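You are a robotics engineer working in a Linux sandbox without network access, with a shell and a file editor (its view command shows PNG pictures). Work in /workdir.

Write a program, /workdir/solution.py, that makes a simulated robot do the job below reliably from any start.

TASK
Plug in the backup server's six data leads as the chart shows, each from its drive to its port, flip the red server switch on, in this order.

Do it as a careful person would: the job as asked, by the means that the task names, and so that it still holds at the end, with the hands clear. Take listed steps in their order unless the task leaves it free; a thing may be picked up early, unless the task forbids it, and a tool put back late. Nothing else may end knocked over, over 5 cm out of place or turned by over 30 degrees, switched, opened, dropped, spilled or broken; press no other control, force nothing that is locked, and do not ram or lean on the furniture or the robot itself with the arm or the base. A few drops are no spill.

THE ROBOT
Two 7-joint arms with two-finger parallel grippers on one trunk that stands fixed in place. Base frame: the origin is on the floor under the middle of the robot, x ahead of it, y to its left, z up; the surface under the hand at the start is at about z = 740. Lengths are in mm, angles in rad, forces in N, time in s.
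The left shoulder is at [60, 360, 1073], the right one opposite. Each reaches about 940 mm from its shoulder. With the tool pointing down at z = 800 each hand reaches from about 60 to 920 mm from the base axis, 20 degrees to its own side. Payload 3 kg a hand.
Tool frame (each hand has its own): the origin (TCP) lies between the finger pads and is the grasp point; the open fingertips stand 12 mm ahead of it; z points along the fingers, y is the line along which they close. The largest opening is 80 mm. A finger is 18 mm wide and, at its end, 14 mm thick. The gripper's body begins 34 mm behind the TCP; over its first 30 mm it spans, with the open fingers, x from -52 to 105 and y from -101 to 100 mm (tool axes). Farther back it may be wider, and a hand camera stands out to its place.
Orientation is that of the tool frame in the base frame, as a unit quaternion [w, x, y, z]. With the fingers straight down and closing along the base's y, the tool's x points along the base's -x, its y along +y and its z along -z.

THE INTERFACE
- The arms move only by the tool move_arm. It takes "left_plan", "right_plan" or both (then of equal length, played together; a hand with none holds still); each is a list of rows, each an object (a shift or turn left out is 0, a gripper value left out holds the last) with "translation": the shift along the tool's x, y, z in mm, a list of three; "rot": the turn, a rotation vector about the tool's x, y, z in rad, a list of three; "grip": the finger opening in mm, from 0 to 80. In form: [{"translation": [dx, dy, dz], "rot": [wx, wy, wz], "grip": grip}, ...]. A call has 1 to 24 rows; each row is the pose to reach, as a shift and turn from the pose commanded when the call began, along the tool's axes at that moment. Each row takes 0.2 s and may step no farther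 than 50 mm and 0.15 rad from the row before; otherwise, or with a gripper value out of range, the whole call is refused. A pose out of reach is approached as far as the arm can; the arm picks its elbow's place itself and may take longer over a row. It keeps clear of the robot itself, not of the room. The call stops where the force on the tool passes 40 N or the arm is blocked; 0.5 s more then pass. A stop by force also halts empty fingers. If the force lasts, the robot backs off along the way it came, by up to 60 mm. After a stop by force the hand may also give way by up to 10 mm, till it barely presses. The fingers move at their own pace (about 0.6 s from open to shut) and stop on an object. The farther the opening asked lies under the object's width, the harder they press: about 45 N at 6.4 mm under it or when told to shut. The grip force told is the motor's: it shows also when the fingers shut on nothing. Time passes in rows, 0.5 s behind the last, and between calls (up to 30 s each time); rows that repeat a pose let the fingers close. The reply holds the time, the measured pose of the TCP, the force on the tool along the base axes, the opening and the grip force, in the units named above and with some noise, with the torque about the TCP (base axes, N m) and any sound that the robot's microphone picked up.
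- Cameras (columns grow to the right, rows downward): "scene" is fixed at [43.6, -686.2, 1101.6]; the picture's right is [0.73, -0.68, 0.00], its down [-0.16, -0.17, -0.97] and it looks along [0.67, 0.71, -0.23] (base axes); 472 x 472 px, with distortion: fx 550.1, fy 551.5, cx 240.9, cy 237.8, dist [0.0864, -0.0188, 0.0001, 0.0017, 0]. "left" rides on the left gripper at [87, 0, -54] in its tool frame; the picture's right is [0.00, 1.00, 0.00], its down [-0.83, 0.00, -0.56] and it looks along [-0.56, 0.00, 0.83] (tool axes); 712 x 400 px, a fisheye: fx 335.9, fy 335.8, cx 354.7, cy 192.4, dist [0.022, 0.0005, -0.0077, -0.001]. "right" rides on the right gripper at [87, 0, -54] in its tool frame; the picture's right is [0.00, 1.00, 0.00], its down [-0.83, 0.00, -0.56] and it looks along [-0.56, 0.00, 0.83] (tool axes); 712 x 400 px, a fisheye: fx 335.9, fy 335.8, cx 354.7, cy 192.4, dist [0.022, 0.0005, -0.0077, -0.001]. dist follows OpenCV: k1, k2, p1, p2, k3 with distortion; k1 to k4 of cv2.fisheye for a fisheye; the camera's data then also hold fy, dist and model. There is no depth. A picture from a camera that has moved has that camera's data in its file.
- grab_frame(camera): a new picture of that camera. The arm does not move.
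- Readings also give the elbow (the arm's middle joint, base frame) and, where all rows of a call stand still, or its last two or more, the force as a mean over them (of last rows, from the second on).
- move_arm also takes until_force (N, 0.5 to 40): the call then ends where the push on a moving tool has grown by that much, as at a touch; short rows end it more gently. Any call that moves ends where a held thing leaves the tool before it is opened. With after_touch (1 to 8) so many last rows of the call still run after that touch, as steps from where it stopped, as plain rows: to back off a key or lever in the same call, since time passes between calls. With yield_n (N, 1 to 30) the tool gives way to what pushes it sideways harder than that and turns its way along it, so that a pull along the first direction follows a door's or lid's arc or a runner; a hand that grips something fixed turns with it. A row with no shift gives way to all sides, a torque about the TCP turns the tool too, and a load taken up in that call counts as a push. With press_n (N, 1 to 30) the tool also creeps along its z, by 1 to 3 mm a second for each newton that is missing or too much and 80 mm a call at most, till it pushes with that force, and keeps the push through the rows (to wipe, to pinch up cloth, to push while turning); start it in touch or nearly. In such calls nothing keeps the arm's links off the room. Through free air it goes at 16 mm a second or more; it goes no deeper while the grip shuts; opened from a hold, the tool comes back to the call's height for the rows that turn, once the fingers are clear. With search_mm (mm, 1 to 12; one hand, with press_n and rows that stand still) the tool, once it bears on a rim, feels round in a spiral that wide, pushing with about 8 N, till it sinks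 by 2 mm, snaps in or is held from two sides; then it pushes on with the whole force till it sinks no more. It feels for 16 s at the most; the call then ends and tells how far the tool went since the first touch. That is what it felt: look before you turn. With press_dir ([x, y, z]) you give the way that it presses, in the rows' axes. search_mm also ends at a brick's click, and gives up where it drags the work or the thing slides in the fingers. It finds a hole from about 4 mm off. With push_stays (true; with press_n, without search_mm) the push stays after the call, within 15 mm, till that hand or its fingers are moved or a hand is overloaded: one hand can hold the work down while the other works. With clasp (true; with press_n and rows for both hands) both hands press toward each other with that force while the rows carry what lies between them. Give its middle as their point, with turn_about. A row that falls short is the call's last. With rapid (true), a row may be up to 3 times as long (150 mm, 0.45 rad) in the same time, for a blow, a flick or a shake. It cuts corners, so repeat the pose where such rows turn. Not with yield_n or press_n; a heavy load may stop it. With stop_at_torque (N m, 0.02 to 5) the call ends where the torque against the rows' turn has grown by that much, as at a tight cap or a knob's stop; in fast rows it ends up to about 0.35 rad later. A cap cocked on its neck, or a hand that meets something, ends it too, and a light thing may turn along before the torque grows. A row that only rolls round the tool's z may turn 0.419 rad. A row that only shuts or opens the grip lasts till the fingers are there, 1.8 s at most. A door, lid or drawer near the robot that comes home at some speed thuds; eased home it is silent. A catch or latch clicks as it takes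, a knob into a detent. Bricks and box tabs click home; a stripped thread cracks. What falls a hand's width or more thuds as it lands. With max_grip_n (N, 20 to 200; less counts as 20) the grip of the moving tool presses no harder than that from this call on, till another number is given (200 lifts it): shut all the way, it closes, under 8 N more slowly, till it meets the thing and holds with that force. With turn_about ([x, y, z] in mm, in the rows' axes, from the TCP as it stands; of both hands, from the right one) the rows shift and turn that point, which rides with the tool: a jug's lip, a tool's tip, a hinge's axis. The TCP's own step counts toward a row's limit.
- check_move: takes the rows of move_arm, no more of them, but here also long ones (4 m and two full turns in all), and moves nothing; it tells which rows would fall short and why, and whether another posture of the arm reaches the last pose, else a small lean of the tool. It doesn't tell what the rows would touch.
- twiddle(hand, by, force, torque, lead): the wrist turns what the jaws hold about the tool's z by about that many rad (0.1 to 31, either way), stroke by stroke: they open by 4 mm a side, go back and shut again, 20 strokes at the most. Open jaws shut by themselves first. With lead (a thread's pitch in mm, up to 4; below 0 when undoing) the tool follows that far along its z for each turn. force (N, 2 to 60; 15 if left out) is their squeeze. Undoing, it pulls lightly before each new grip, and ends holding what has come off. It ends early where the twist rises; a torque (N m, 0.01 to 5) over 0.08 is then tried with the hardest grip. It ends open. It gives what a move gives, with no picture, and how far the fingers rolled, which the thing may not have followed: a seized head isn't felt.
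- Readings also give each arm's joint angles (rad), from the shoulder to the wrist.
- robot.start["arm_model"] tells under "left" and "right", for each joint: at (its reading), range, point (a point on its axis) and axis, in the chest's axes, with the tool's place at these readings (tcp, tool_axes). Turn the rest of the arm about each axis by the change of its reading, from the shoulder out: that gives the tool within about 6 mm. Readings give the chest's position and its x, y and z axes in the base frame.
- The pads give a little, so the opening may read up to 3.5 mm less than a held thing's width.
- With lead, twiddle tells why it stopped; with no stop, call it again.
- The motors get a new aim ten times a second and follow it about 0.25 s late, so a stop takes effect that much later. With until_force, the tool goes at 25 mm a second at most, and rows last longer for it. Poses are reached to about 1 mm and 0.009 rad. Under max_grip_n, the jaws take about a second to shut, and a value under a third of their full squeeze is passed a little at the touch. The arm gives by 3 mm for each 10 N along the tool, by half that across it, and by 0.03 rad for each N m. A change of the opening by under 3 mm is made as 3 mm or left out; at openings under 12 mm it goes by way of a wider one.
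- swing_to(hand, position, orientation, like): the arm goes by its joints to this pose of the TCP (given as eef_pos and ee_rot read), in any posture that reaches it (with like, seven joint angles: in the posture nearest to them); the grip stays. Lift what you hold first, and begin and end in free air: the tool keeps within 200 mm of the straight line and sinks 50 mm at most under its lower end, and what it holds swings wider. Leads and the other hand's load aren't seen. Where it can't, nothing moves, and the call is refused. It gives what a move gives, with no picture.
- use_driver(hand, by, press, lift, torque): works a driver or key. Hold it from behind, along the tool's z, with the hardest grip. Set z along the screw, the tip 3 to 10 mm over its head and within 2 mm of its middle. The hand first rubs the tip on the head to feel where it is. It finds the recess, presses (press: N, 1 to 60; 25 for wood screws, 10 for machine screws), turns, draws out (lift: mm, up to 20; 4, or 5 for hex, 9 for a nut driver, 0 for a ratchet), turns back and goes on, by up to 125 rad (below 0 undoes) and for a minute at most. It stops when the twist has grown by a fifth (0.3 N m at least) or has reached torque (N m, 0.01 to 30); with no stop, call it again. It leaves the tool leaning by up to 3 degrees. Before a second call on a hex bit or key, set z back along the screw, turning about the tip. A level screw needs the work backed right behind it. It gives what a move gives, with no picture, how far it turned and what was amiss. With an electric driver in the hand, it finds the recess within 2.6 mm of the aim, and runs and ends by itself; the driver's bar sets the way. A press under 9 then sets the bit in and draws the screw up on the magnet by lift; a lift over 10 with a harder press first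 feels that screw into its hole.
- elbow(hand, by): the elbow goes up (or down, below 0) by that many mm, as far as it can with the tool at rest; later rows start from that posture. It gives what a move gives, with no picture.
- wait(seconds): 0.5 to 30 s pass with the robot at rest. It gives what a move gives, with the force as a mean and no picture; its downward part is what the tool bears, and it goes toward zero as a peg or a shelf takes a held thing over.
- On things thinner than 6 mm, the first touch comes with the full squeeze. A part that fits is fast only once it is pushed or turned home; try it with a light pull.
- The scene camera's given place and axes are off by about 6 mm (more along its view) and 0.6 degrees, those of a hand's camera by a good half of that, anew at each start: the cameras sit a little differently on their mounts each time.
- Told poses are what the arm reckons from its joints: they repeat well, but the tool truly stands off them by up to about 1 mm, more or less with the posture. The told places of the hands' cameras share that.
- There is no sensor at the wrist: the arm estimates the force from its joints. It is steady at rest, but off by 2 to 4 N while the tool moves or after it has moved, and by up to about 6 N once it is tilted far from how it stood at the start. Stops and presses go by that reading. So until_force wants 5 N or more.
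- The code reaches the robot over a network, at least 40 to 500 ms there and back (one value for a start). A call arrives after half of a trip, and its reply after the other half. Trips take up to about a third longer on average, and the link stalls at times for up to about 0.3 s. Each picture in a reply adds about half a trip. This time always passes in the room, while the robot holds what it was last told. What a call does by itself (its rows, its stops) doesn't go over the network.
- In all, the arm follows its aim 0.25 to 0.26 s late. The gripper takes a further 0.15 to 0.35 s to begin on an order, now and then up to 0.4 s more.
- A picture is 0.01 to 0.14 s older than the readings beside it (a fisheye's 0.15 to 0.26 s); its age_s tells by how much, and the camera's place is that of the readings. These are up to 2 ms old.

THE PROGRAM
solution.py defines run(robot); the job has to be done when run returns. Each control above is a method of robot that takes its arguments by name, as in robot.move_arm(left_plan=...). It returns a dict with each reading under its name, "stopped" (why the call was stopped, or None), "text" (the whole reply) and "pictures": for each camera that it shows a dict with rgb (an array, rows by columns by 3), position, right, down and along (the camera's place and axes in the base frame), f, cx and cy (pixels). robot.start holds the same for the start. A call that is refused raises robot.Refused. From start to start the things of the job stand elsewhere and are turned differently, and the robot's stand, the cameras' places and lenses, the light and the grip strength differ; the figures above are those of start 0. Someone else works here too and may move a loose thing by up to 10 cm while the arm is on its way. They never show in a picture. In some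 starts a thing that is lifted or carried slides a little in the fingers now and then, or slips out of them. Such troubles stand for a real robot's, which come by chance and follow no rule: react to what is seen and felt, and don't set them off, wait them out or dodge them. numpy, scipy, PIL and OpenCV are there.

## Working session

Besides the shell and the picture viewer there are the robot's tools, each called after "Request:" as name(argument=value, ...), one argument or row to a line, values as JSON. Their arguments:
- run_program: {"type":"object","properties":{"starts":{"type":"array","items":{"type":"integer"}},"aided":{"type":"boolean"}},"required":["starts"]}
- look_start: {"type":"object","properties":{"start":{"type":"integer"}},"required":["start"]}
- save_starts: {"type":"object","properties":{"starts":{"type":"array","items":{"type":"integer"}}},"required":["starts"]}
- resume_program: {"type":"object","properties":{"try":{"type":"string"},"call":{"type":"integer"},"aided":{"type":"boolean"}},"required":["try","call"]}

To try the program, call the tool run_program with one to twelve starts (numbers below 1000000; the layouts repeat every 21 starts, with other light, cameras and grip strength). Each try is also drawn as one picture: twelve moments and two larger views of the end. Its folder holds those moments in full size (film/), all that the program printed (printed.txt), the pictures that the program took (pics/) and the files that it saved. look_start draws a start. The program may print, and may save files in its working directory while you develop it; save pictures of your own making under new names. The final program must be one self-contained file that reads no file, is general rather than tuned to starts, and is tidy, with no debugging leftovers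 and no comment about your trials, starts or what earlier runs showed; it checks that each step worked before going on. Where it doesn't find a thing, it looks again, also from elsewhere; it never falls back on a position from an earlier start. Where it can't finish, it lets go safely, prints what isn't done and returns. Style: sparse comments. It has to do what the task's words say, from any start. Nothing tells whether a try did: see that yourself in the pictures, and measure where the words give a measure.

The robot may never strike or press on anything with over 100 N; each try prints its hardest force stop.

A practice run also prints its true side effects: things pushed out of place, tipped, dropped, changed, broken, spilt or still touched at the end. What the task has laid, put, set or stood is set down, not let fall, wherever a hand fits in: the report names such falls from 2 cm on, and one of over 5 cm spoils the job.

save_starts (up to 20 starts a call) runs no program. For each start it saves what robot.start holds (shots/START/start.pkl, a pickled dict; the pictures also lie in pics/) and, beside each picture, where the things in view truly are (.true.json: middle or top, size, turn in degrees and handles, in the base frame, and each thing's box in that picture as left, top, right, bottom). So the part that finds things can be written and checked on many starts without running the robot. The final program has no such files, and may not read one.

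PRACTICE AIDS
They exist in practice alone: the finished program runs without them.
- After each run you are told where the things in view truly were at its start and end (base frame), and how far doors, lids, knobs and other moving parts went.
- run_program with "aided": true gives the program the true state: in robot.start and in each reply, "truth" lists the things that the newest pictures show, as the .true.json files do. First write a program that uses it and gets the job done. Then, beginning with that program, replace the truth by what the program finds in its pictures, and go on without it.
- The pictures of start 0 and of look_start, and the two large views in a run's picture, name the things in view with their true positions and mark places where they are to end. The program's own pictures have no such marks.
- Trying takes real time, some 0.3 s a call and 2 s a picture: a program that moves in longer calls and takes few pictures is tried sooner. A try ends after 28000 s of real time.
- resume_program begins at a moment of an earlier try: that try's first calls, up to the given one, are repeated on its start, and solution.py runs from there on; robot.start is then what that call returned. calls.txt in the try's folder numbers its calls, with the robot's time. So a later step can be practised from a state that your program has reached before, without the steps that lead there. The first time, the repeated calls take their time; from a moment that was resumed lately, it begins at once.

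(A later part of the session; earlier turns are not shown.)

```bash
cd /workdir; wc -l src/*.py; ls runs | tail -20; for s in 13 9 12; do echo == $s; grep -nE "# (LEAD|SETBACK|SHOWN.*False)|MOVED|leant|heard: (pop|thud)|stopped" runs/028_start$s/log.txt | cut -c1-220 | head -70; done
```

```text
  319 src/a_core.py
  214 src/b_server.py
  199 src/c_plug.py
   46 src/d_room.py
  104 src/e_room.py
  493 src/f_lead.py
   34 src/z_main.py
 1409 total
024_start8
025_start0
026_start1
026_start10
026_start12
026_start2
026_start6
026_start9
027_start1
027_start10
027_start12
027_start2
027_start5
027_start9
028_start12
028_start13
028_start14
028_start15
028_start5
028_start9
== 13
15:   # LEAD green
122:   # LEAD blue
218:   # FOLLOW 63 n 349 d [-2.1  2.7  1. ] [-2.2  1.5  1. ] yaw 0.51 MOVED [-2.   1.5  0. ]
230:   # LEAD yellow
240: 366.0 ypick move r p[ 517 -399  764] hd-11 ln0 w25.2 F[-1  1  0] el[ 264 -384 1327] q[-0.1  0.4  0.   2.5 -0.   0.2  0.1] stopped in row 3 (right hand): the force on the tool changed by as much as was asked; the com
316:   # FOLLOW 87 n 269 d [ 3.5 -4.2  1.3] [ 3.6 -2.4  1.3] yaw -0.74 MOVED [ 3.3 -2.4  0. ]
357:   # LEAD red
394:   # SETBACK hanging the hanging red plug was not seen
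420:   # SETBACK hanging the hanging red plug was not seen
446:   # SETBACK hanging the hanging red plug was not seen
497:   # SETBACK hanging the hanging red plug was not seen
549:   # SETBACK hanging the hanging red plug was not seen
576:   # SETBACK hanging the hanging red plug was not seen
578: 816.8 rset_down move l p[539  54 988] hd-90 ln30 w15.9 F[-2 -3  1] el[ 158  307 1380] q[ 0.5  0.1 -0.1  2.2  0.8  0.7 -1.7] stopped in row 2 (left hand): the force on the tool changed by as much as was asked; the co
580: 819.5 rrise move l p[535  52 990] hd-91 ln30 w50.1 F[0 0 1] el[ 156  307 1381] q[ 0.5  0.1 -0.   2.3  0.8  0.7 -1.7] stopped in row 1 (left hand): the force on the tool changed by as much as was asked; the commanded
585:   # LEAD white
639: 908.1 wlet_hang move l p[ 399   54 1022] hd-98 ln48 w15.9 F[-1  1  1] el[  71  390 1398] q[ 0.9 -0.3 -0.3  2.6  1.1  0.7 -2. ] stops so far: 1, the hardest at 43 N | stopped in row 5 (left hand): the force on the to
640: 908.1 wlet_hang move r p[ 400  -88 1174] hd90 ln12 w16.2 F[0 1 0] el[ -34 -340 1385] q[ 0.1 -0.5  0.4  2.3  0.4  1.2 -1.2] stops so far: 1, the hardest at 43 N | stopped in row 5 (left hand): the force on the tool p
641:   # SETBACK let_hang a move ended early: stopped in row 5 (left hand): the force on the tool passed its limit at 43 N (the readings are from after the stop); the commanded pose is now the measured one
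644: 911.9 wlet_hang move l p[ 401   54 1021] hd-97 ln48 w15.9 F[-2  0 -1] el[  72  392 1398] q[ 0.9 -0.3 -0.4  2.6  1.1  0.7 -2. ] stops so far: 2, the hardest at 43 N | stopped in row 5 (left hand): the force on the to
645: 911.9 wlet_hang move r p[ 400  -88 1172] hd90 ln13 w16.2 F[0 1 0] el[ -33 -342 1385] q[ 0.1 -0.5  0.4  2.3  0.4  1.2 -1.2] stops so far: 2, the hardest at 43 N | stopped in row 5 (left hand): the force on the tool p
646:   # SETBACK let_hang a move ended early: stopped in row 5 (left hand): the force on the tool passed its limit at 40 N (the readings are from after the stop); the commanded pose is now the measured one
649: 914.8 wlet_hang move l p[ 400   53 1022] hd-98 ln48 w15.9 F[-2  0 -1] el[  75  392 1398] q[ 0.9 -0.3 -0.4  2.6  1.1  0.7 -2. ] stops so far: 3, the hardest at 43 N | stopped in row 5 (left hand): the force on the to
650: 914.8 wlet_hang move r p[ 399  -88 1173] hd90 ln12 w16.2 F[ 1  1 -1] el[ -32 -342 1386] q[ 0.1 -0.5  0.4  2.3  0.4  1.2 -1.2] stops so far: 3, the hardest at 43 N | stopped in row 5 (left hand): the force on the too
651:   # SETBACK let_hang a move ended early: stopped in row 5 (left hand): the force on the tool passed its limit at 43 N (the readings are from after the stop); the commanded pose is now the measured one
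654: 917.6 wlet_hang move l p[ 400   53 1021] hd-98 ln48 w15.9 F[-2  0  0] el[  77  395 1397] q[ 1.  -0.3 -0.4  2.6  1.1  0.7 -2. ] stops so far: 4, the hardest at 50 N | stopped in row 5 (left hand): the force on the to
655: 917.6 wlet_hang move r p[ 400  -89 1173] hd90 ln13 w16.2 F[0 2 0] el[ -33 -344 1386] q[ 0.2 -0.5  0.4  2.3  0.4  1.2 -1.2] stops so far: 4, the hardest at 50 N | stopped in row 5 (left hand): the force on the tool p
656:   # SETBACK let_hang a move ended early: stopped in row 5 (left hand): the force on the tool passed its limit at 50 N (the readings are from after the stop); the commanded pose is now the measured one
659: 920.6 wlet_hang move l p[ 399   53 1018] hd-98 ln48 w15.9 F[-1 -1 -1] el[  80  395 1397] q[ 1.  -0.3 -0.4  2.6  1.1  0.7 -2. ] stops so far: 5, the hardest at 50 N | stopped in row 6 (left hand): the force on the to
660: 920.6 wlet_hang move r p[ 399  -87 1175] hd90 ln12 w16.2 F[0 3 0] el[ -30 -343 1386] q[ 0.2 -0.5  0.4  2.3  0.4  1.2 -1.2] stops so far: 5, the hardest at 50 N | stopped in row 6 (left hand): the force on the tool p
661:   # SETBACK let_hang a move ended early: stopped in row 6 (left hand): the force on the tool passed its limit at 40 N (the readings are from after the stop); the commanded pose is now the measured one
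664: 923.5 wlet_hang move l p[ 400   52 1018] hd-98 ln48 w15.9 F[-1  1  0] el[  81  397 1397] q[ 1.  -0.3 -0.5  2.6  1.1  0.7 -2. ] stops so far: 6, the hardest at 50 N | stopped in row 6 (left hand): the force on the to
665: 923.5 wlet_hang move r p[ 400  -88 1175] hd90 ln12 w16.2 F[0 1 0] el[ -30 -343 1387] q[ 0.2 -0.5  0.4  2.3  0.4  1.2 -1.2] stops so far: 6, the hardest at 50 N | stopped in row 6 (left hand): the force on the tool p
666:   # SETBACK let_hang a move ended early: stopped in row 6 (left hand): the force on the tool passed its limit at 40 N (the readings are from after the stop); the commanded pose is now the measured one
669: 927.6 wset_down move l p[540  53 994] hd-90 ln30 w15.9 F[-2 -2 -1] el[ 151  298 1381] q[ 0.9  0.1 -0.5  2.2  0.8  0.7 -1.7] stops so far: 6, the hardest at 50 N | stopped in row 1 (left hand): the force on the tool 
670: 927.6 wset_down move r p[ 541 -202  988] hd90 ln30 w16.2 F[0 2 0] el[ 132 -345 1391] q[ 0.1 -0.   0.1  2.4  0.7  0.8 -1.9] stops so far: 6, the hardest at 50 N | stopped in row 1 (left hand): the force on the tool c
671: 929.1 wset_down move l p[536  51 995] hd-91 ln30 w48.9 F[-9 -3  3] el[ 149  299 1381] q[ 0.9  0.1 -0.5  2.2  0.8  0.7 -1.7] heard: thud | stops so far: 6, the hardest at 50 N
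672: 930.7 wset_down move r p[ 541 -201  989] hd90 ln30 w50.1 F[0 2 0] el[ 132 -345 1391] q[ 0.1 -0.   0.1  2.4  0.7  0.8 -1.9] heard: thud | stops so far: 6, the hardest at 50 N
673: 931.9 wrise move l p[537  53 999] hd-91 ln30 w50.1 F[-2 -1  2] el[ 148  301 1382] q[ 0.9  0.1 -0.5  2.2  0.8  0.7 -1.7] stops so far: 6, the hardest at 50 N | stopped in row 1 (left hand): the force on the tool chan
678:   # LEAD purple
716:   # SETBACK hanging the hanging purple plug was not seen
742:   # SETBACK hanging the hanging purple plug was not seen
768:   # SETBACK hanging the hanging purple plug was not seen
794:   # SETBACK hanging the hanging purple plug was not seen
820:   # SETBACK hanging the hanging purple plug was not seen
846:   # SETBACK hanging the hanging purple plug was not seen
854:1208.8 poverview move l p[561 118 982] hd-7 ln16 w49.5 F[2 4 1] el[ 148  322 1385] q[ 0.1  0.   0.3  2.4 -0.2  0.5  0.5] stops so far: 7, the hardest at 50 N | stopped in row 8 (left hand): the force on the tool pass
862:   # FOLLOW 245 n 50 d [6.2 1.3 0.4] [ 6.1 -1.1  0.4] yaw 0.99 MOVED [8.5 9.7 0. ]
863:   # SHOWN green [137.9  20.  858. ] False
864:   # SHOWN green [  0.  100.  779.7] False
865:   # SHOWN blue [137.9 -20.  858. ] False
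866:   # SHOWN blue [   0.  -100.   779.7] False
867:   # SHOWN yellow [137.9  60.  858. ] False
868:   # SHOWN yellow [  0.  -20.  779.7] False
869:   # LEAD green
898:   # SETBACK search no green plug was found within reach
931:   # SETBACK search no green plug was found within reach
964:   # SETBACK search no green plug was found within reach
997:   # SETBACK search no green plug was found within reach
1030:   # SETBACK search no green plug was found within reach
1063:   # SETBACK search no green plug was found within reach
1068:   # LEAD blue
1097:   # SETBACK search no blue plug was found within reach
1130:   # SETBACK search no blue plug was found within reach
1163:   # SETBACK search no blue plug was found within reach
1196:   # SETBACK search no blue plug was found within reach
1229:   # SETBACK search no blue plug was found within reach
1262:   # SETBACK search no blue plug was found within reach
1267:   # LEAD yellow
1298:1732.8 ypick move l p[607 108 930] hd81 ln0 w24.9 F[-1 -2  2] el[ 215  263 1344] q[ 0.7  0.3 -0.3  2.   0.1  0.8  1.8] stops so far: 8, the hardest at 50 N | stopped in row 5 (left hand): the force on the tool passe
== 9
15:   # LEAD green
147:   # LEAD blue
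272:   # LEAD yellow
379:   # LEAD red
455: 682.7 rcatch swin l p[438  53 975] hd-121 ln44 w50.1 F[1 0 2] el[ 151  314 1383] q[ 0.6  0.1 -0.1  2.3  0.9  1.1 -2.2] the left forearm leant on something, up to 20 N | stops so far: 1 | stopped (left hand): the arm
456:   # SETBACK catch a swing ended early: stopped (left hand): the arm was blocked; the commanded pose is now the measured one
472: 714.4 rcatch swin l p[435  53 975] hd-121 ln44 w50.1 F[0 0 3] el[ 150  314 1383] q[ 0.6  0.1 -0.1  2.3  0.8  1.1 -2.1] the left forearm leant on something, up to 21 N | stops so far: 2 | stopped (left hand): the arm
473:   # SETBACK catch a swing ended early: stopped (left hand): the arm was blocked; the commanded pose is now the measured one
489: 746.2 rcatch swin l p[445  34 934] hd-141 ln50 w50.1 F[1 1 2] el[ 229  282 1341] q[ 0.4  0.4  0.   2.   0.7  1.4 -2.3] the left forearm leant on something, up to 9 N | stops so far: 2
491: 750.3 rcatch move l p[413   8 936] hd-141 ln50 w50.1 F[1 1 2] el[ 245  335 1341] q[-0.2  0.4  0.7  2.1  0.5  1.2 -2.1] the left forearm leant on something, up to 19 N | stops so far: 2
493: 752.3 rcatch move l p[410   6 938] hd-142 ln50 w50.1 F[1 1 2] el[ 256  348 1334] q[-0.3  0.4  0.9  2.1  0.4  1.2 -2. ] the left forearm leant on something, up to 14 N | stops so far: 2
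495: 754.5 rcatch move l p[410   6 938] hd-142 ln50 w12.0 F[1 1 2] el[ 256  348 1334] q[-0.3  0.5  0.9  2.1  0.4  1.2 -2. ] the left forearm leant on something, up to 11 N | stops so far: 2
497: 756.4 rto_drive move r p[ 433   16 1235] hd-156 ln1 w11.2 F[-1 -1 -1] el[  86 -311 1395] q[ 0.2 -0.1  0.5  1.8  0.   1.5 -2.8] right hand out of reach, approached as far as the arm can: row 5 (row 5: the arm would m
498:   # SETBACK to_drive a move ended early: out of reach
500:   # SETBACK to_drive a move ended early: out of reach
502:   # SETBACK to_drive a move ended early: out of reach
504:   # SETBACK to_drive a move ended early: out of reach
507: 772.7 rset_down move l p[529  52 782] hd-90 ln30 w12.0 F[-1  0 -1] el[ 326  385 1260] q[-0.3  0.8  0.8  2.3  0.1  0.1 -1.4] stops so far: 3, the hardest at 40 N | stopped in row 12 (right hand): the force on the too
508: 772.7 rset_down move r p[ 530 -209  783] hd90 ln30 w11.2 F[-2  0  2] el[ 271 -346 1322] q[-0.   0.5  0.3  2.4  1.1  0.4 -2.3] stops so far: 3, the hardest at 40 N | stopped in row 12 (right hand): the force on the t
509: 773.8 rset_down move r p[ 520 -210  785] hd90 ln30 w38.9 F[-1  0  1] el[ 266 -347 1326] q[-0.1  0.4  0.3  2.4  1.1  0.4 -2.4] stops so far: 4, the hardest at 49 N | stopped in row 1 (right hand): the force on the to
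515:   # LEAD white
632:   # LEAD purple
758:   # LEAD red
851:   # SETBACK to_drive a move ended early: out of reach
853:   # SETBACK to_drive a move ended early: out of reach
855:   # SETBACK to_drive a move ended early: out of reach
857:   # SETBACK to_drive a move ended early: out of reach
859:   # SETBACK to_drive a move ended early: out of reach
861:   # SETBACK to_drive a move ended early: out of reach
866:1337.4 rset_down move l p[523  50 782] hd-127 ln47 w12.0 F[1 0 2] el[ 347  431 1212] q[-0.5  1.   0.9  2.1  0.2  0.7 -2.1] stops so far: 4, the hardest at 49 N | stopped in row 11 (right hand): the force on the tool 
867:1337.4 rset_down move r p[ 522 -193  802] hd-162 ln8 w12.0 F[-2 -1  1] el[ 266 -353 1327] q[-0.1  0.4  0.5  2.3 -0.3  0.6 -2.9] stops so far: 4, the hardest at 49 N | stopped in row 11 (right hand): the force on the 
== 12
15:   # LEAD green
119:   # LEAD blue
251:   # LEAD yellow
341:   # SETBACK to_drive a move ended early: out of reach
343:   # SETBACK to_drive a move ended early: out of reach
345:   # SETBACK to_drive a move ended early: out of reach
347:   # SETBACK to_drive a move ended early: out of reach
349:   # SETBACK to_drive a move ended early: out of reach
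351:   # SETBACK to_drive a move ended early: out of reach
356: 607.0 yset_down move l p[431  35 945] hd143 ln0 w12.0 F[ 0  1 -1] el[ 131  305 1387] q[ 0.1  0.   0.6  2.4 -0.   0.7 -3. ] stopped in row 3 (right hand): the force on the tool changed by as much as was asked; the co
357: 607.0 yset_down move r p[ 422 -121  833] hd138 ln60 w11.2 F[ 2  0 -2] el[ 305 -441 1274] q[-0.6  0.7  0.8  2.2  0.3  1.1 -2.2] stopped in row 3 (right hand): the force on the tool changed by as much as was asked; th
358: 608.8 yset_down move l p[431  35 945] hd143 ln0 w49.9 F[ 0  0 -1] el[ 131  305 1387] q[ 0.1  0.   0.6  2.4 -0.   0.7 -3. ] heard: thud
365:   # LEAD red
476:   # LEAD white
601:   # LEAD purple
727:   # LEAD yellow
890:1515.4 ypress move l p[696  -7 878] hd-4 ln45 w11.2 F[1 2 2] el[ 223  130 1239] q[ 1.2  0.8 -0.7  1.9 -0.4 -0.1  1.1] heard: snap | stops so far: 1, the hardest at 40 N | stopped in row 6 (left hand): the force on th
931:1596.4 pswitch_on move r p[ 483 -175  796] hd-5 ln15 w0.5 F[0 0 1] el[ 250 -340 1338] q[-0.   0.4  0.3  2.5 -1.3  0.2  1.6] heard: click | stops so far: 2, the hardest at 40 N | stopped in row 6 (right hand): the for
```

```bash
cd /workdir; cat src/a_core.py src/d_room.py src/e_room.py
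```

```text
"""Plug the backup server's data leads in as its chart shows, then switch it on."""
import cv2
import numpy as np
from scipy.ndimage import map_coordinates
from scipy.optimize import linear_sum_assignment
from scipy.spatial.transform import Rotation

cv2.setNumThreads(1)

X, Y, Z = np.eye(3)
DEG = np.pi / 180
HANDS = ("left", "right")
OUT = {"left": 1, "right": -1}
OTHER = {"left": "right", "right": "left"}
TABLE = 740.0
HUES = {"red": 0, "yellow": 48, "green": 128, "blue": 218, "purple": 276}


class Setback(Exception):
    """A step did not work, and the state has to be looked at anew."""


def unit(v):
    v = np.asarray(v, float)
    return v / (np.linalg.norm(v, axis=-1, keepdims=True) + 1e-12)


def turn(v):
    return Rotation.from_rotvec(v).as_matrix()


def rotvec(R):
    return Rotation.from_matrix(R).as_rotvec()


def wrap(angle, period=2 * np.pi):
    return (angle + period / 2) % period - period / 2


def attitude(heading, lean=0.0):
    """Fingers down, leaning toward the camera's side, which at heading 0 faces the robot."""
    return turn(Z * heading) @ turn(-Y * lean) @ np.diag([-1.0, 1.0, -1.0])


def outward(hand, degrees=90):
    """The heading that turns a hand's camera so far toward its own side."""
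    return -OUT[hand] * degrees * DEG


def heading_of(R):
    return np.arctan2(-R[0, 1], R[1, 1])


def spread_of(hand, R):
    """How far a hand's camera is turned toward its own side, in degrees, along the wrist's range."""
    return wrap(-OUT[hand] * heading_of(R) / DEG - 80, 360) + 80


def bearing(hand, wrist):
    """How far an arm is turned inward at its shoulder."""
    return np.arctan2(360 - OUT[hand] * wrist[1], wrist[0] - 60)


def blend(hand, a, b, s):
    """A pose part of the way from a to b that keeps within the wrist's range."""
    ha, hb = (outward(hand, spread_of(hand, R)) for R in (a[1], b[1]))
    Ra, Rb = turn(-Z * ha) @ a[1], turn(-Z * hb) @ b[1]
    R = turn(Z * (ha + s * (hb - ha))) @ Ra @ turn(s * rotvec(Ra.T @ Rb))
    return a[0] + s * (b[0] - a[0]), R


def sample(image, uv):
    """Values at pixel places of any shape; zero outside the picture."""
    at = [uv[..., 1], uv[..., 0]]
    if image.ndim == 2:
        return map_coordinates(image, at, order=1)
    return np.stack([map_coordinates(image[..., k], at, order=1) for k in range(image.shape[2])], -1)


def hue_map(rgb, colour):
    """How much each pixel looks like a coloured lead, from 0 to 1."""
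    hsv = cv2.cvtColor(rgb.astype(np.float32) / 255, cv2.COLOR_RGB2HSV)
    near = np.clip((30 - abs(wrap(hsv[..., 0] - HUES[colour], 360))) / 10, 0, 1)
    return near * np.clip((hsv[..., 1] - 0.25) / 0.3, 0, 1) * np.clip((hsv[..., 2] - 0.05) / 0.05, 0, 1)


class Frame:
    """A place and axes."""

    def __init__(self, origin, R):
        self.origin, self.R = np.asarray(origin, float), R

    def __call__(self, *points):
        return np.asarray(points if len(points) > 1 else points[0], float) @ self.R.T + self.origin

    def local(self, points):
        return (points - self.origin) @ self.R

    def carry(self, inner):
        """A frame that is given in this one's axes."""
        return Frame(self(inner.origin), self.R @ inner.R)

    def inner(self, outer):
        return Frame(self.local(outer.origin), self.R.T @ outer.R)

    def nudged(self, shift, spin):
        return Frame(self.origin + shift, turn(spin) @ self.R)

    @property
    def yaw(self):
        return heading_of(self.R)


class View:
    """A picture with its camera."""

    def __init__(self, picture, hand=None):
        self.rgb = np.asarray(picture["rgb"])
        self.hand = hand
        u, _, vt = np.linalg.svd(np.array([picture[k] for k in ("right", "down", "along")], float).T)
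        self.told = np.array(picture["position"], float), u @ vt
        self.pos, self.R = self.told
        self.f = np.array([picture["f"], picture.get("fy", picture["f"])])
        self.c = np.array([picture["cx"], picture["cy"]])
        self.k = np.array(picture.get("dist", np.zeros(5)), float)
        self.fisheye = picture.get("model") == "fisheye"

    def correct(self, error):
        pos, R = self.told
        self.pos, self.R = pos + R @ error[:3], R @ turn(error[3:])
        return self

    def pixel(self, q):
        k = self.k
        if self.fisheye:
            r = np.hypot(q[..., 0], q[..., 1]) + 1e-9
            t = np.minimum(np.arctan2(r, q[..., 2]), 1.4)
            s = t * t
            gain = t * (1 + s * (k[0] + s * (k[1] + s * (k[2] + s * k[3])))) / r
            return q[..., :2] * gain[..., None] * self.f + self.c
        m = q[..., :2] / np.maximum(q[..., 2:], 1.0)
        s = np.minimum((m * m).sum(-1, keepdims=True), 1.0)
        return m * (1 + s * (k[0] + s * k[1])) * self.f + self.c

    def project(self, points):
        return self.pixel((np.asarray(points, float) - self.pos) @ self.R)

    def rays(self, uv):
        """The directions in which a fisheye's pixels look."""
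        m, k = (uv - self.c) / self.f, self.k
        t = d = np.linalg.norm(m, axis=-1, keepdims=True) + 1e-9
        for _ in range(4):
            s = t * t
            t = d / (1 + s * (k[0] + s * (k[1] + s * (k[2] + s * k[3]))))
        return np.concatenate([m * np.sin(t) / d, np.cos(t)], -1) @ self.R.T

    def slope(self, points):
        """Pixels moved per mm along the base axes, for each point: n x 3 x 2."""
        return (self.project(points[:, None] + 0.1 * np.eye(3)) - self.project(points)[:, None]) / 0.1

    def inside(self, uv, margin=4):
        h, w = self.rgb.shape[:2]
        return (uv > margin).all(-1) & (uv < [w - 1 - margin, h - 1 - margin]).all(-1)

    def flat(self, corner, across, down, size, image=None):
        """The picture as it would lie on a plane."""
        cols, rows = np.meshgrid(np.arange(size[0]), np.arange(size[1]))
        uv = self.project(corner + cols[..., None] * across + rows[..., None] * down).astype(np.float32)
        return cv2.remap(self.rgb if image is None else image, uv[..., 0], uv[..., 1], cv2.INTER_LINEAR)


class Arms:
    """Moves, readings and pictures of both hands."""

    def __init__(self, robot):
        self.robot = robot
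        self.read = robot.start
        self.aim = {h: self.pose(h) for h in HANDS}
        self.error = {h: np.zeros(6) for h in HANDS}
        self.gripped = {}
        self.sounds = []
        self.mount = {}
        for h in HANDS:
            view = View(robot.start["pictures"][h])
            p, R = self.pose(h)
            self.mount[h] = R.T @ (view.pos - p), R.T @ view.R

    def pose(self, hand):
        w, x, y, z = self.read[hand + "_ee_rot"]
        return np.array(self.read[hand + "_eef_pos"], float), Rotation.from_quat([x, y, z, w]).as_matrix()

    def width(self, hand):
        return self.read[hand + "_grip_width"]

    def call(self, name, **arguments):
        try:
            self.read = getattr(self.robot, name)(**arguments)
        except self.robot.Refused as why:
            raise Setback(f"{name} was refused: {why}")
        self.sounds += [line for line in self.read["text"].split("\n") if line.startswith("heard")]
        return not self.read["stopped"] and "short by" not in self.read["text"]

    def settle(self, *hands):
        """Take the measured poses as the commanded ones, as the robot does after a stop."""
        for h in hands:
            self.aim[h] = self.pose(h)

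    def heard(self, sound, since):
        return any(sound in line for line in self.sounds[since:])

    def check_hold(self):
        slipped = [h for h, width in self.gripped.items() if self.width(h) < min(width - 3, 8) or self.width(h) < 1]
        self.gripped = {h: self.width(h) for h in self.gripped if self.width(h) >= 1}
        if slipped:
            raise Setback(f"the plug slipped out of the {slipped[0]} hand")

    def force(self, hand):
        return np.array(self.read[hand + "_wrist_force"], float)

    def reaches(self, hand, *poses):
        way = [blend(hand, self.aim[hand], poses[0], s) for s in (1 / 3, 2 / 3)] + list(poses)
        return "short" not in self.robot.check_move(**{hand + "_plan": self.rows(hand, way)})["text"]

    def rows(self, hand, poses):
        p0, R0 = self.aim[hand]
        return [{"translation": (R0.T @ (p - p0)).tolist(), "rot": rotvec(R0.T @ R).tolist()} for p, R in poses]

    def travel(self, paths, step=45.0, grip=None, rest=0, must=True, **options):
        """Take the hands through their lists of poses together; tells whether they arrived."""
        poses = {h: [] for h in paths}
        last = {h: self.aim[h] for h in paths}
        for goals in zip(*paths.values()):
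            legs = [(h, last[h], goal) for h, goal in zip(paths, goals)]
            length = max(np.linalg.norm(b[0] - a[0]) for _, a, b in legs)
            angle = max(np.linalg.norm(rotvec(blend(*leg, s)[1].T @ blend(*leg, s + 0.01)[1]))
                        for leg in legs for s in (0, 0.5, 0.99)) * 100
            n = int(max(length / step, angle / 0.14)) + 1
            for h, a, b in legs:
                poses[h] += [blend(h, a, b, (i + 1) / n) for i in range(n)]
                last[h] = b
        total = len(poses[h]) + rest
        size = -(-total // -(-total // 20))
        for first in range(0, total, size):
            part = {h: (poses[h] + [last[h]] * rest)[first:first + size] for h in paths}
            plans = {h + "_plan": self.rows(h, part[h]) for h in paths}
            if grip is not None:
                for plan in plans.values():
                    plan[0]["grip"] = float(grip)
            arrived = self.call("move_arm", **plans, **options)
            self.aim.update({h: part[h][-1] for h in paths})
            if not arrived:
                self.settle(*paths)
            self.check_hold()
            if not arrived:
                if must:
                    raise Setback(f"a move ended early: {self.read['stopped'] or 'out of reach'}")
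                return False
            for h in paths:
                if OUT[h] * self.read[h + "_elbow"][1] > max(440, OUT[h] * self.aim[h][0][1] + 100):
                    self.call("elbow", hand=h, by=200)
        return True

    def move(self, hand, *poses, **options):
        return self.travel({hand: list(poses)}, **options)

    def swing(self, hand, pose, **options):
        """Go through free air by the joints, to a posture with the elbow upright."""
        p, R = pose
        inward, side = bearing(hand, p - 240 * R[:, 2]), -OUT[hand] * R[1, 2]
        like = [inward, 0, 0, 2.3, side, 1.1, inward - spread_of(hand, R) * DEG - side / 2]
        x, y, z, w = Rotation.from_matrix(R).as_quat()
        try:
            arrived = self.call("swing_to", hand=hand, position=p.tolist(), orientation=[w, x, y, z], like=like)
        except Setback:
            return self.move(hand, pose, must=False, **options)
        self.aim[hand] = pose if arrived else self.pose(hand)
        self.check_hold()
        if self.read["stopped"]:
            raise Setback(f"a swing ended early: {self.read['stopped']}")
        if options or not arrived:
            self.move(hand, pose, must=False, **options)

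    def shift(self, hand, by, **options):
        p, R = self.aim[hand]
        return self.move(hand, (p + by, R), **options)

    def open(self, hand, opening):
        self.gripped.pop(hand, None)
        self.move(hand, self.aim[hand], grip=opening, rest=2, must=False)

    def shut(self, hand):
        self.move(hand, self.aim[hand], grip=0, rest=2, must=False)
        if self.width(hand) >= 1:
            self.gripped[hand] = self.width(hand)
        return self.width(hand)

    def wait(self, seconds):
        self.call("wait", seconds=seconds)
        self.check_hold()

    def look(self, hand):
        picture = self.robot.grab_frame(camera=hand)["pictures"][hand]
        return View(picture, hand).correct(self.error[hand])

    def tool_of(self, view):
        """The frame of the hand that took a picture."""
        offset, axes = self.mount[view.hand]
        R = view.told[1] @ axes.T
        return Frame(view.told[0] - R @ offset, R)

    def facing(self, hand, eye, target):
        """The hand's pose that puts its camera at the eye, looking at the target."""
        along = unit(target - eye)
        right = unit(np.cross(Z, along))
        offset, axes = self.mount[hand]
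        R = np.array([right, np.cross(along, right), along]).T @ axes.T
        return eye - R @ offset, R


HAND_BOXES = [((-9, -30, -34), (9, 30, 12)), ((-20, -101, -100), (20, 101, -34)), ((-53, -21, -89), (-25, 21, -47)),
              ((77, -21, -79), (109, 21, -47)), ((-55, -55, -320), (55, 55, -100))]
HAND_POINTS = np.vstack([lattice(*[np.linspace(a, b, (b - a) // 10 + 2) for a, b in zip(*box)]) for box in HAND_BOXES])
FINGER_BOXES = [((-12, -80, -60), (12, 80, 14))]
CHART_BOXES = [((0, -215, -120), (20, 215, 280))]
SHELF = 670.0
LEAN = 48 * DEG


def gap(pose, frame, boxes):
    """How far a hand in this pose stays from the boxes."""
    points = frame.local(Frame(*pose)(HAND_POINTS))
    return min(np.linalg.norm(points - np.clip(points, low, high), axis=1).min() for low, high in boxes)


def hidden(eye, places, frame, boxes):
    """Which places lie in or behind the boxes."""
    eye = frame.local(eye)
    rays = frame.local(places) - eye + 1e-6
    covered = False
    for low, high in boxes:
        a, b = (low - eye - 3) / rays, (high - eye + 3) / rays
        covered = covered | (np.minimum(a, b).max(-1).clip(0) < np.maximum(a, b).min(-1).clip(None, 1))
    return covered


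def grip_frame(wide, lean):
    """Where a plug sits in the tool's frame when it is gripped by its width, or else by its thickness."""
    axis, near = np.array([np.sin(lean), 0, np.cos(lean)]), np.array([np.cos(lean), 0, -np.sin(lean)])
    return Frame(7.5 * axis - 5 * near, np.array([Y, -near, axis] if wide else [near, Y, axis]).T)


def lean_of(grip):
    return np.arctan2(grip.R[0, 2], grip.R[2, 2])


def grip_axes(R, grip):
    """For a tool with these axes: the ways from its plug toward the camera, across the fingers, and toward the tip."""
    return (R @ turn(Y * lean_of(grip))).T


def tool_for(plug, grip, heading=0.0):
    """The hand's pose that has a plug in this grip; of the two, the one nearer to the heading."""
    both = [plug.R @ np.diag([s, s, 1]) @ grip.R.T for s in (1, -1)]
    R = min(both, key=lambda R: abs(wrap(heading_of(R) - heading)))
    return plug.origin - R @ grip.origin, R
class Room:
    """The robot with what it knows of the server and the chart."""

    def __init__(self, robot):
        self.arms = Arms(robot)
        self.server = self.chart = None
        self.bias = {}

    def park(self, *hands):
        """Take empty hands up to their own sides, with the elbows upright."""
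        for hand in hands:
            y = np.clip(OUT[hand] * self.server.origin[1] + 350, 350, 460) if self.server else 350
            self.arms.swing(hand, (np.array([470.0, y * OUT[hand], 1070.0]), attitude(0, -8 * DEG)))

    def clearance(self, pose):
        to_shelf = SHELF - abs(Frame(*pose)(HAND_POINTS)[:, 1]).max()
        return min(gap(pose, self.server, SERVER_BOXES), gap(pose, self.chart, CHART_BOXES), to_shelf)

    def view_from(self, hand, eye, target, straight=True):
        pose = self.arms.facing(hand, eye, target)
        if straight:
            self.arms.move(hand, pose, rest=2, must=False)
        else:
            self.arms.swing(hand, pose, rest=0)
        return self.arms.look(hand)

    def survey(self):
        """Find the server and the chart, calibrate the cameras on the labels, and read the chart."""
        arms = self.arms
        server = spot_server([arms.look(h) for h in HANDS])
        self.park(*HANDS)
        for hand, y in (("left", 100), ("right", -150), ("right", 0)):
            if server is None:
                server = spot_server([self.view_from(hand, np.array([430, y, 1120]), np.array([600, y, TABLE]))])
                self.park(hand)
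        if server is None:
            raise Setback("the server was not found")
        views, boards = [], []
        for hand in HANDS:
            o = OUT[hand]
            for eye, target in (((50, 250 * o, 940), (80, 60 * o, 820)), ((0, 60 * o, 1000), (110, 40 * o, 840)),
                                ((-150, 40 * o, 860), (0, 20 * o, 795)), ((-170, 20 * o, 960), (40, 0, 800))):
                views.append(self.view_from(hand, *server(eye, target)))
                if len(views) < 3:
                    server = align_server(views, server)
            boards.append(self.view_from(hand, *server((-110, 70 * o, 1020), (300, 70 * o, 975))))
            self.park(hand)
        self.server, arms.error, share = calibrate(views, align_server(views, server, 5))
        if share < 0.1:
            raise Setback("the server's labels were not found")
        labels = views[2:4] + views[6:]
        for hand in HANDS * 2:
            view = boards.pop(0).correct(arms.error[hand])
            self.chart = find_chart(view, self.server) or self.chart
            rows = self.chart and read_chart(view, self.chart, labels, self.server)
            if rows:
                return rows
            middle = self.chart(0, 0, 125) if self.chart else self.server(300, 200 * OUT[hand], 975)
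            boards.append(self.view_from(hand, middle + [-390, 0, 70], middle))
            self.park(hand)
        raise Setback("the chart could not be read")

    def follow(self, views):
        """Keep up with the server, which a taut lead can drag along."""
        server, count = refit_server(views, self.server, 5)
        for rough in (self.server, spot_server(views) or self.server):
            other, more = refit_server(views, align_server(views, rough), 5)
            if more > 1.3 * count + 15:
                server, count = other, more
        server.origin[2] = self.server.origin[2]
        if count > 50 and np.linalg.norm(server(*PORTS, *DRIVES) - self.server(*PORTS, *DRIVES), axis=1).max() > 3.5:
            self.server.origin, self.server.R = server.origin, server.R

    def overview(self, *hands):
        """Pictures that between them show every socket."""
        views = []
        for hand in hands:
            o = OUT[hand]
            for eye, target in (((-170, 70 * o, 920), (30, 40 * o, 810)), ((-110, 190 * o, 980), (60, 40 * o, 820)),
                                ((-70, 90 * o, 1060), (110, 50 * o, 850))):
                views.append(self.view_from(hand, *self.server(eye, target)))
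            self.park(hand)
        self.follow(views)
        return views

    def lamp_lit(self, hand):
        view = self.arms.look(hand)
        lamp, housing = sample(view.rgb[..., 1].astype(float), view.project(self.server(LAMP, LAMP + 9 * Y)))
        return lamp > housing + 80

    def switch_on(self):
        """Press the rocker's raised end with the fingertips' edge; tells whether the server came on."""
        arms, hand, R = self.arms, "right", attitude(self.server.yaw, 15 * DEG)
        on, since = False, len(arms.sounds)
        for back, force in ((0, 15), (1.5, 25), (-1.5, 35)):
            touch = self.server(ROCKER + back * X) - 12 * R[:, 2] - 9 * R[:, 0]
            arms.move(hand, (touch + 90 * Z + 40 * R[:, 0], R), (touch + 4 * Z, R), step=25, grip=0, rest=2)
            arms.move(hand, (touch - (5 + force / 4) * Z, R), step=2, rest=2, until_force=force, must=False)
            arms.move(hand, (touch + 60 * Z, R), step=15, rest=2)
            on = self.lamp_lit(hand)
            if on:
                break
        self.park(hand)
        return on or arms.heard("click", since)
```

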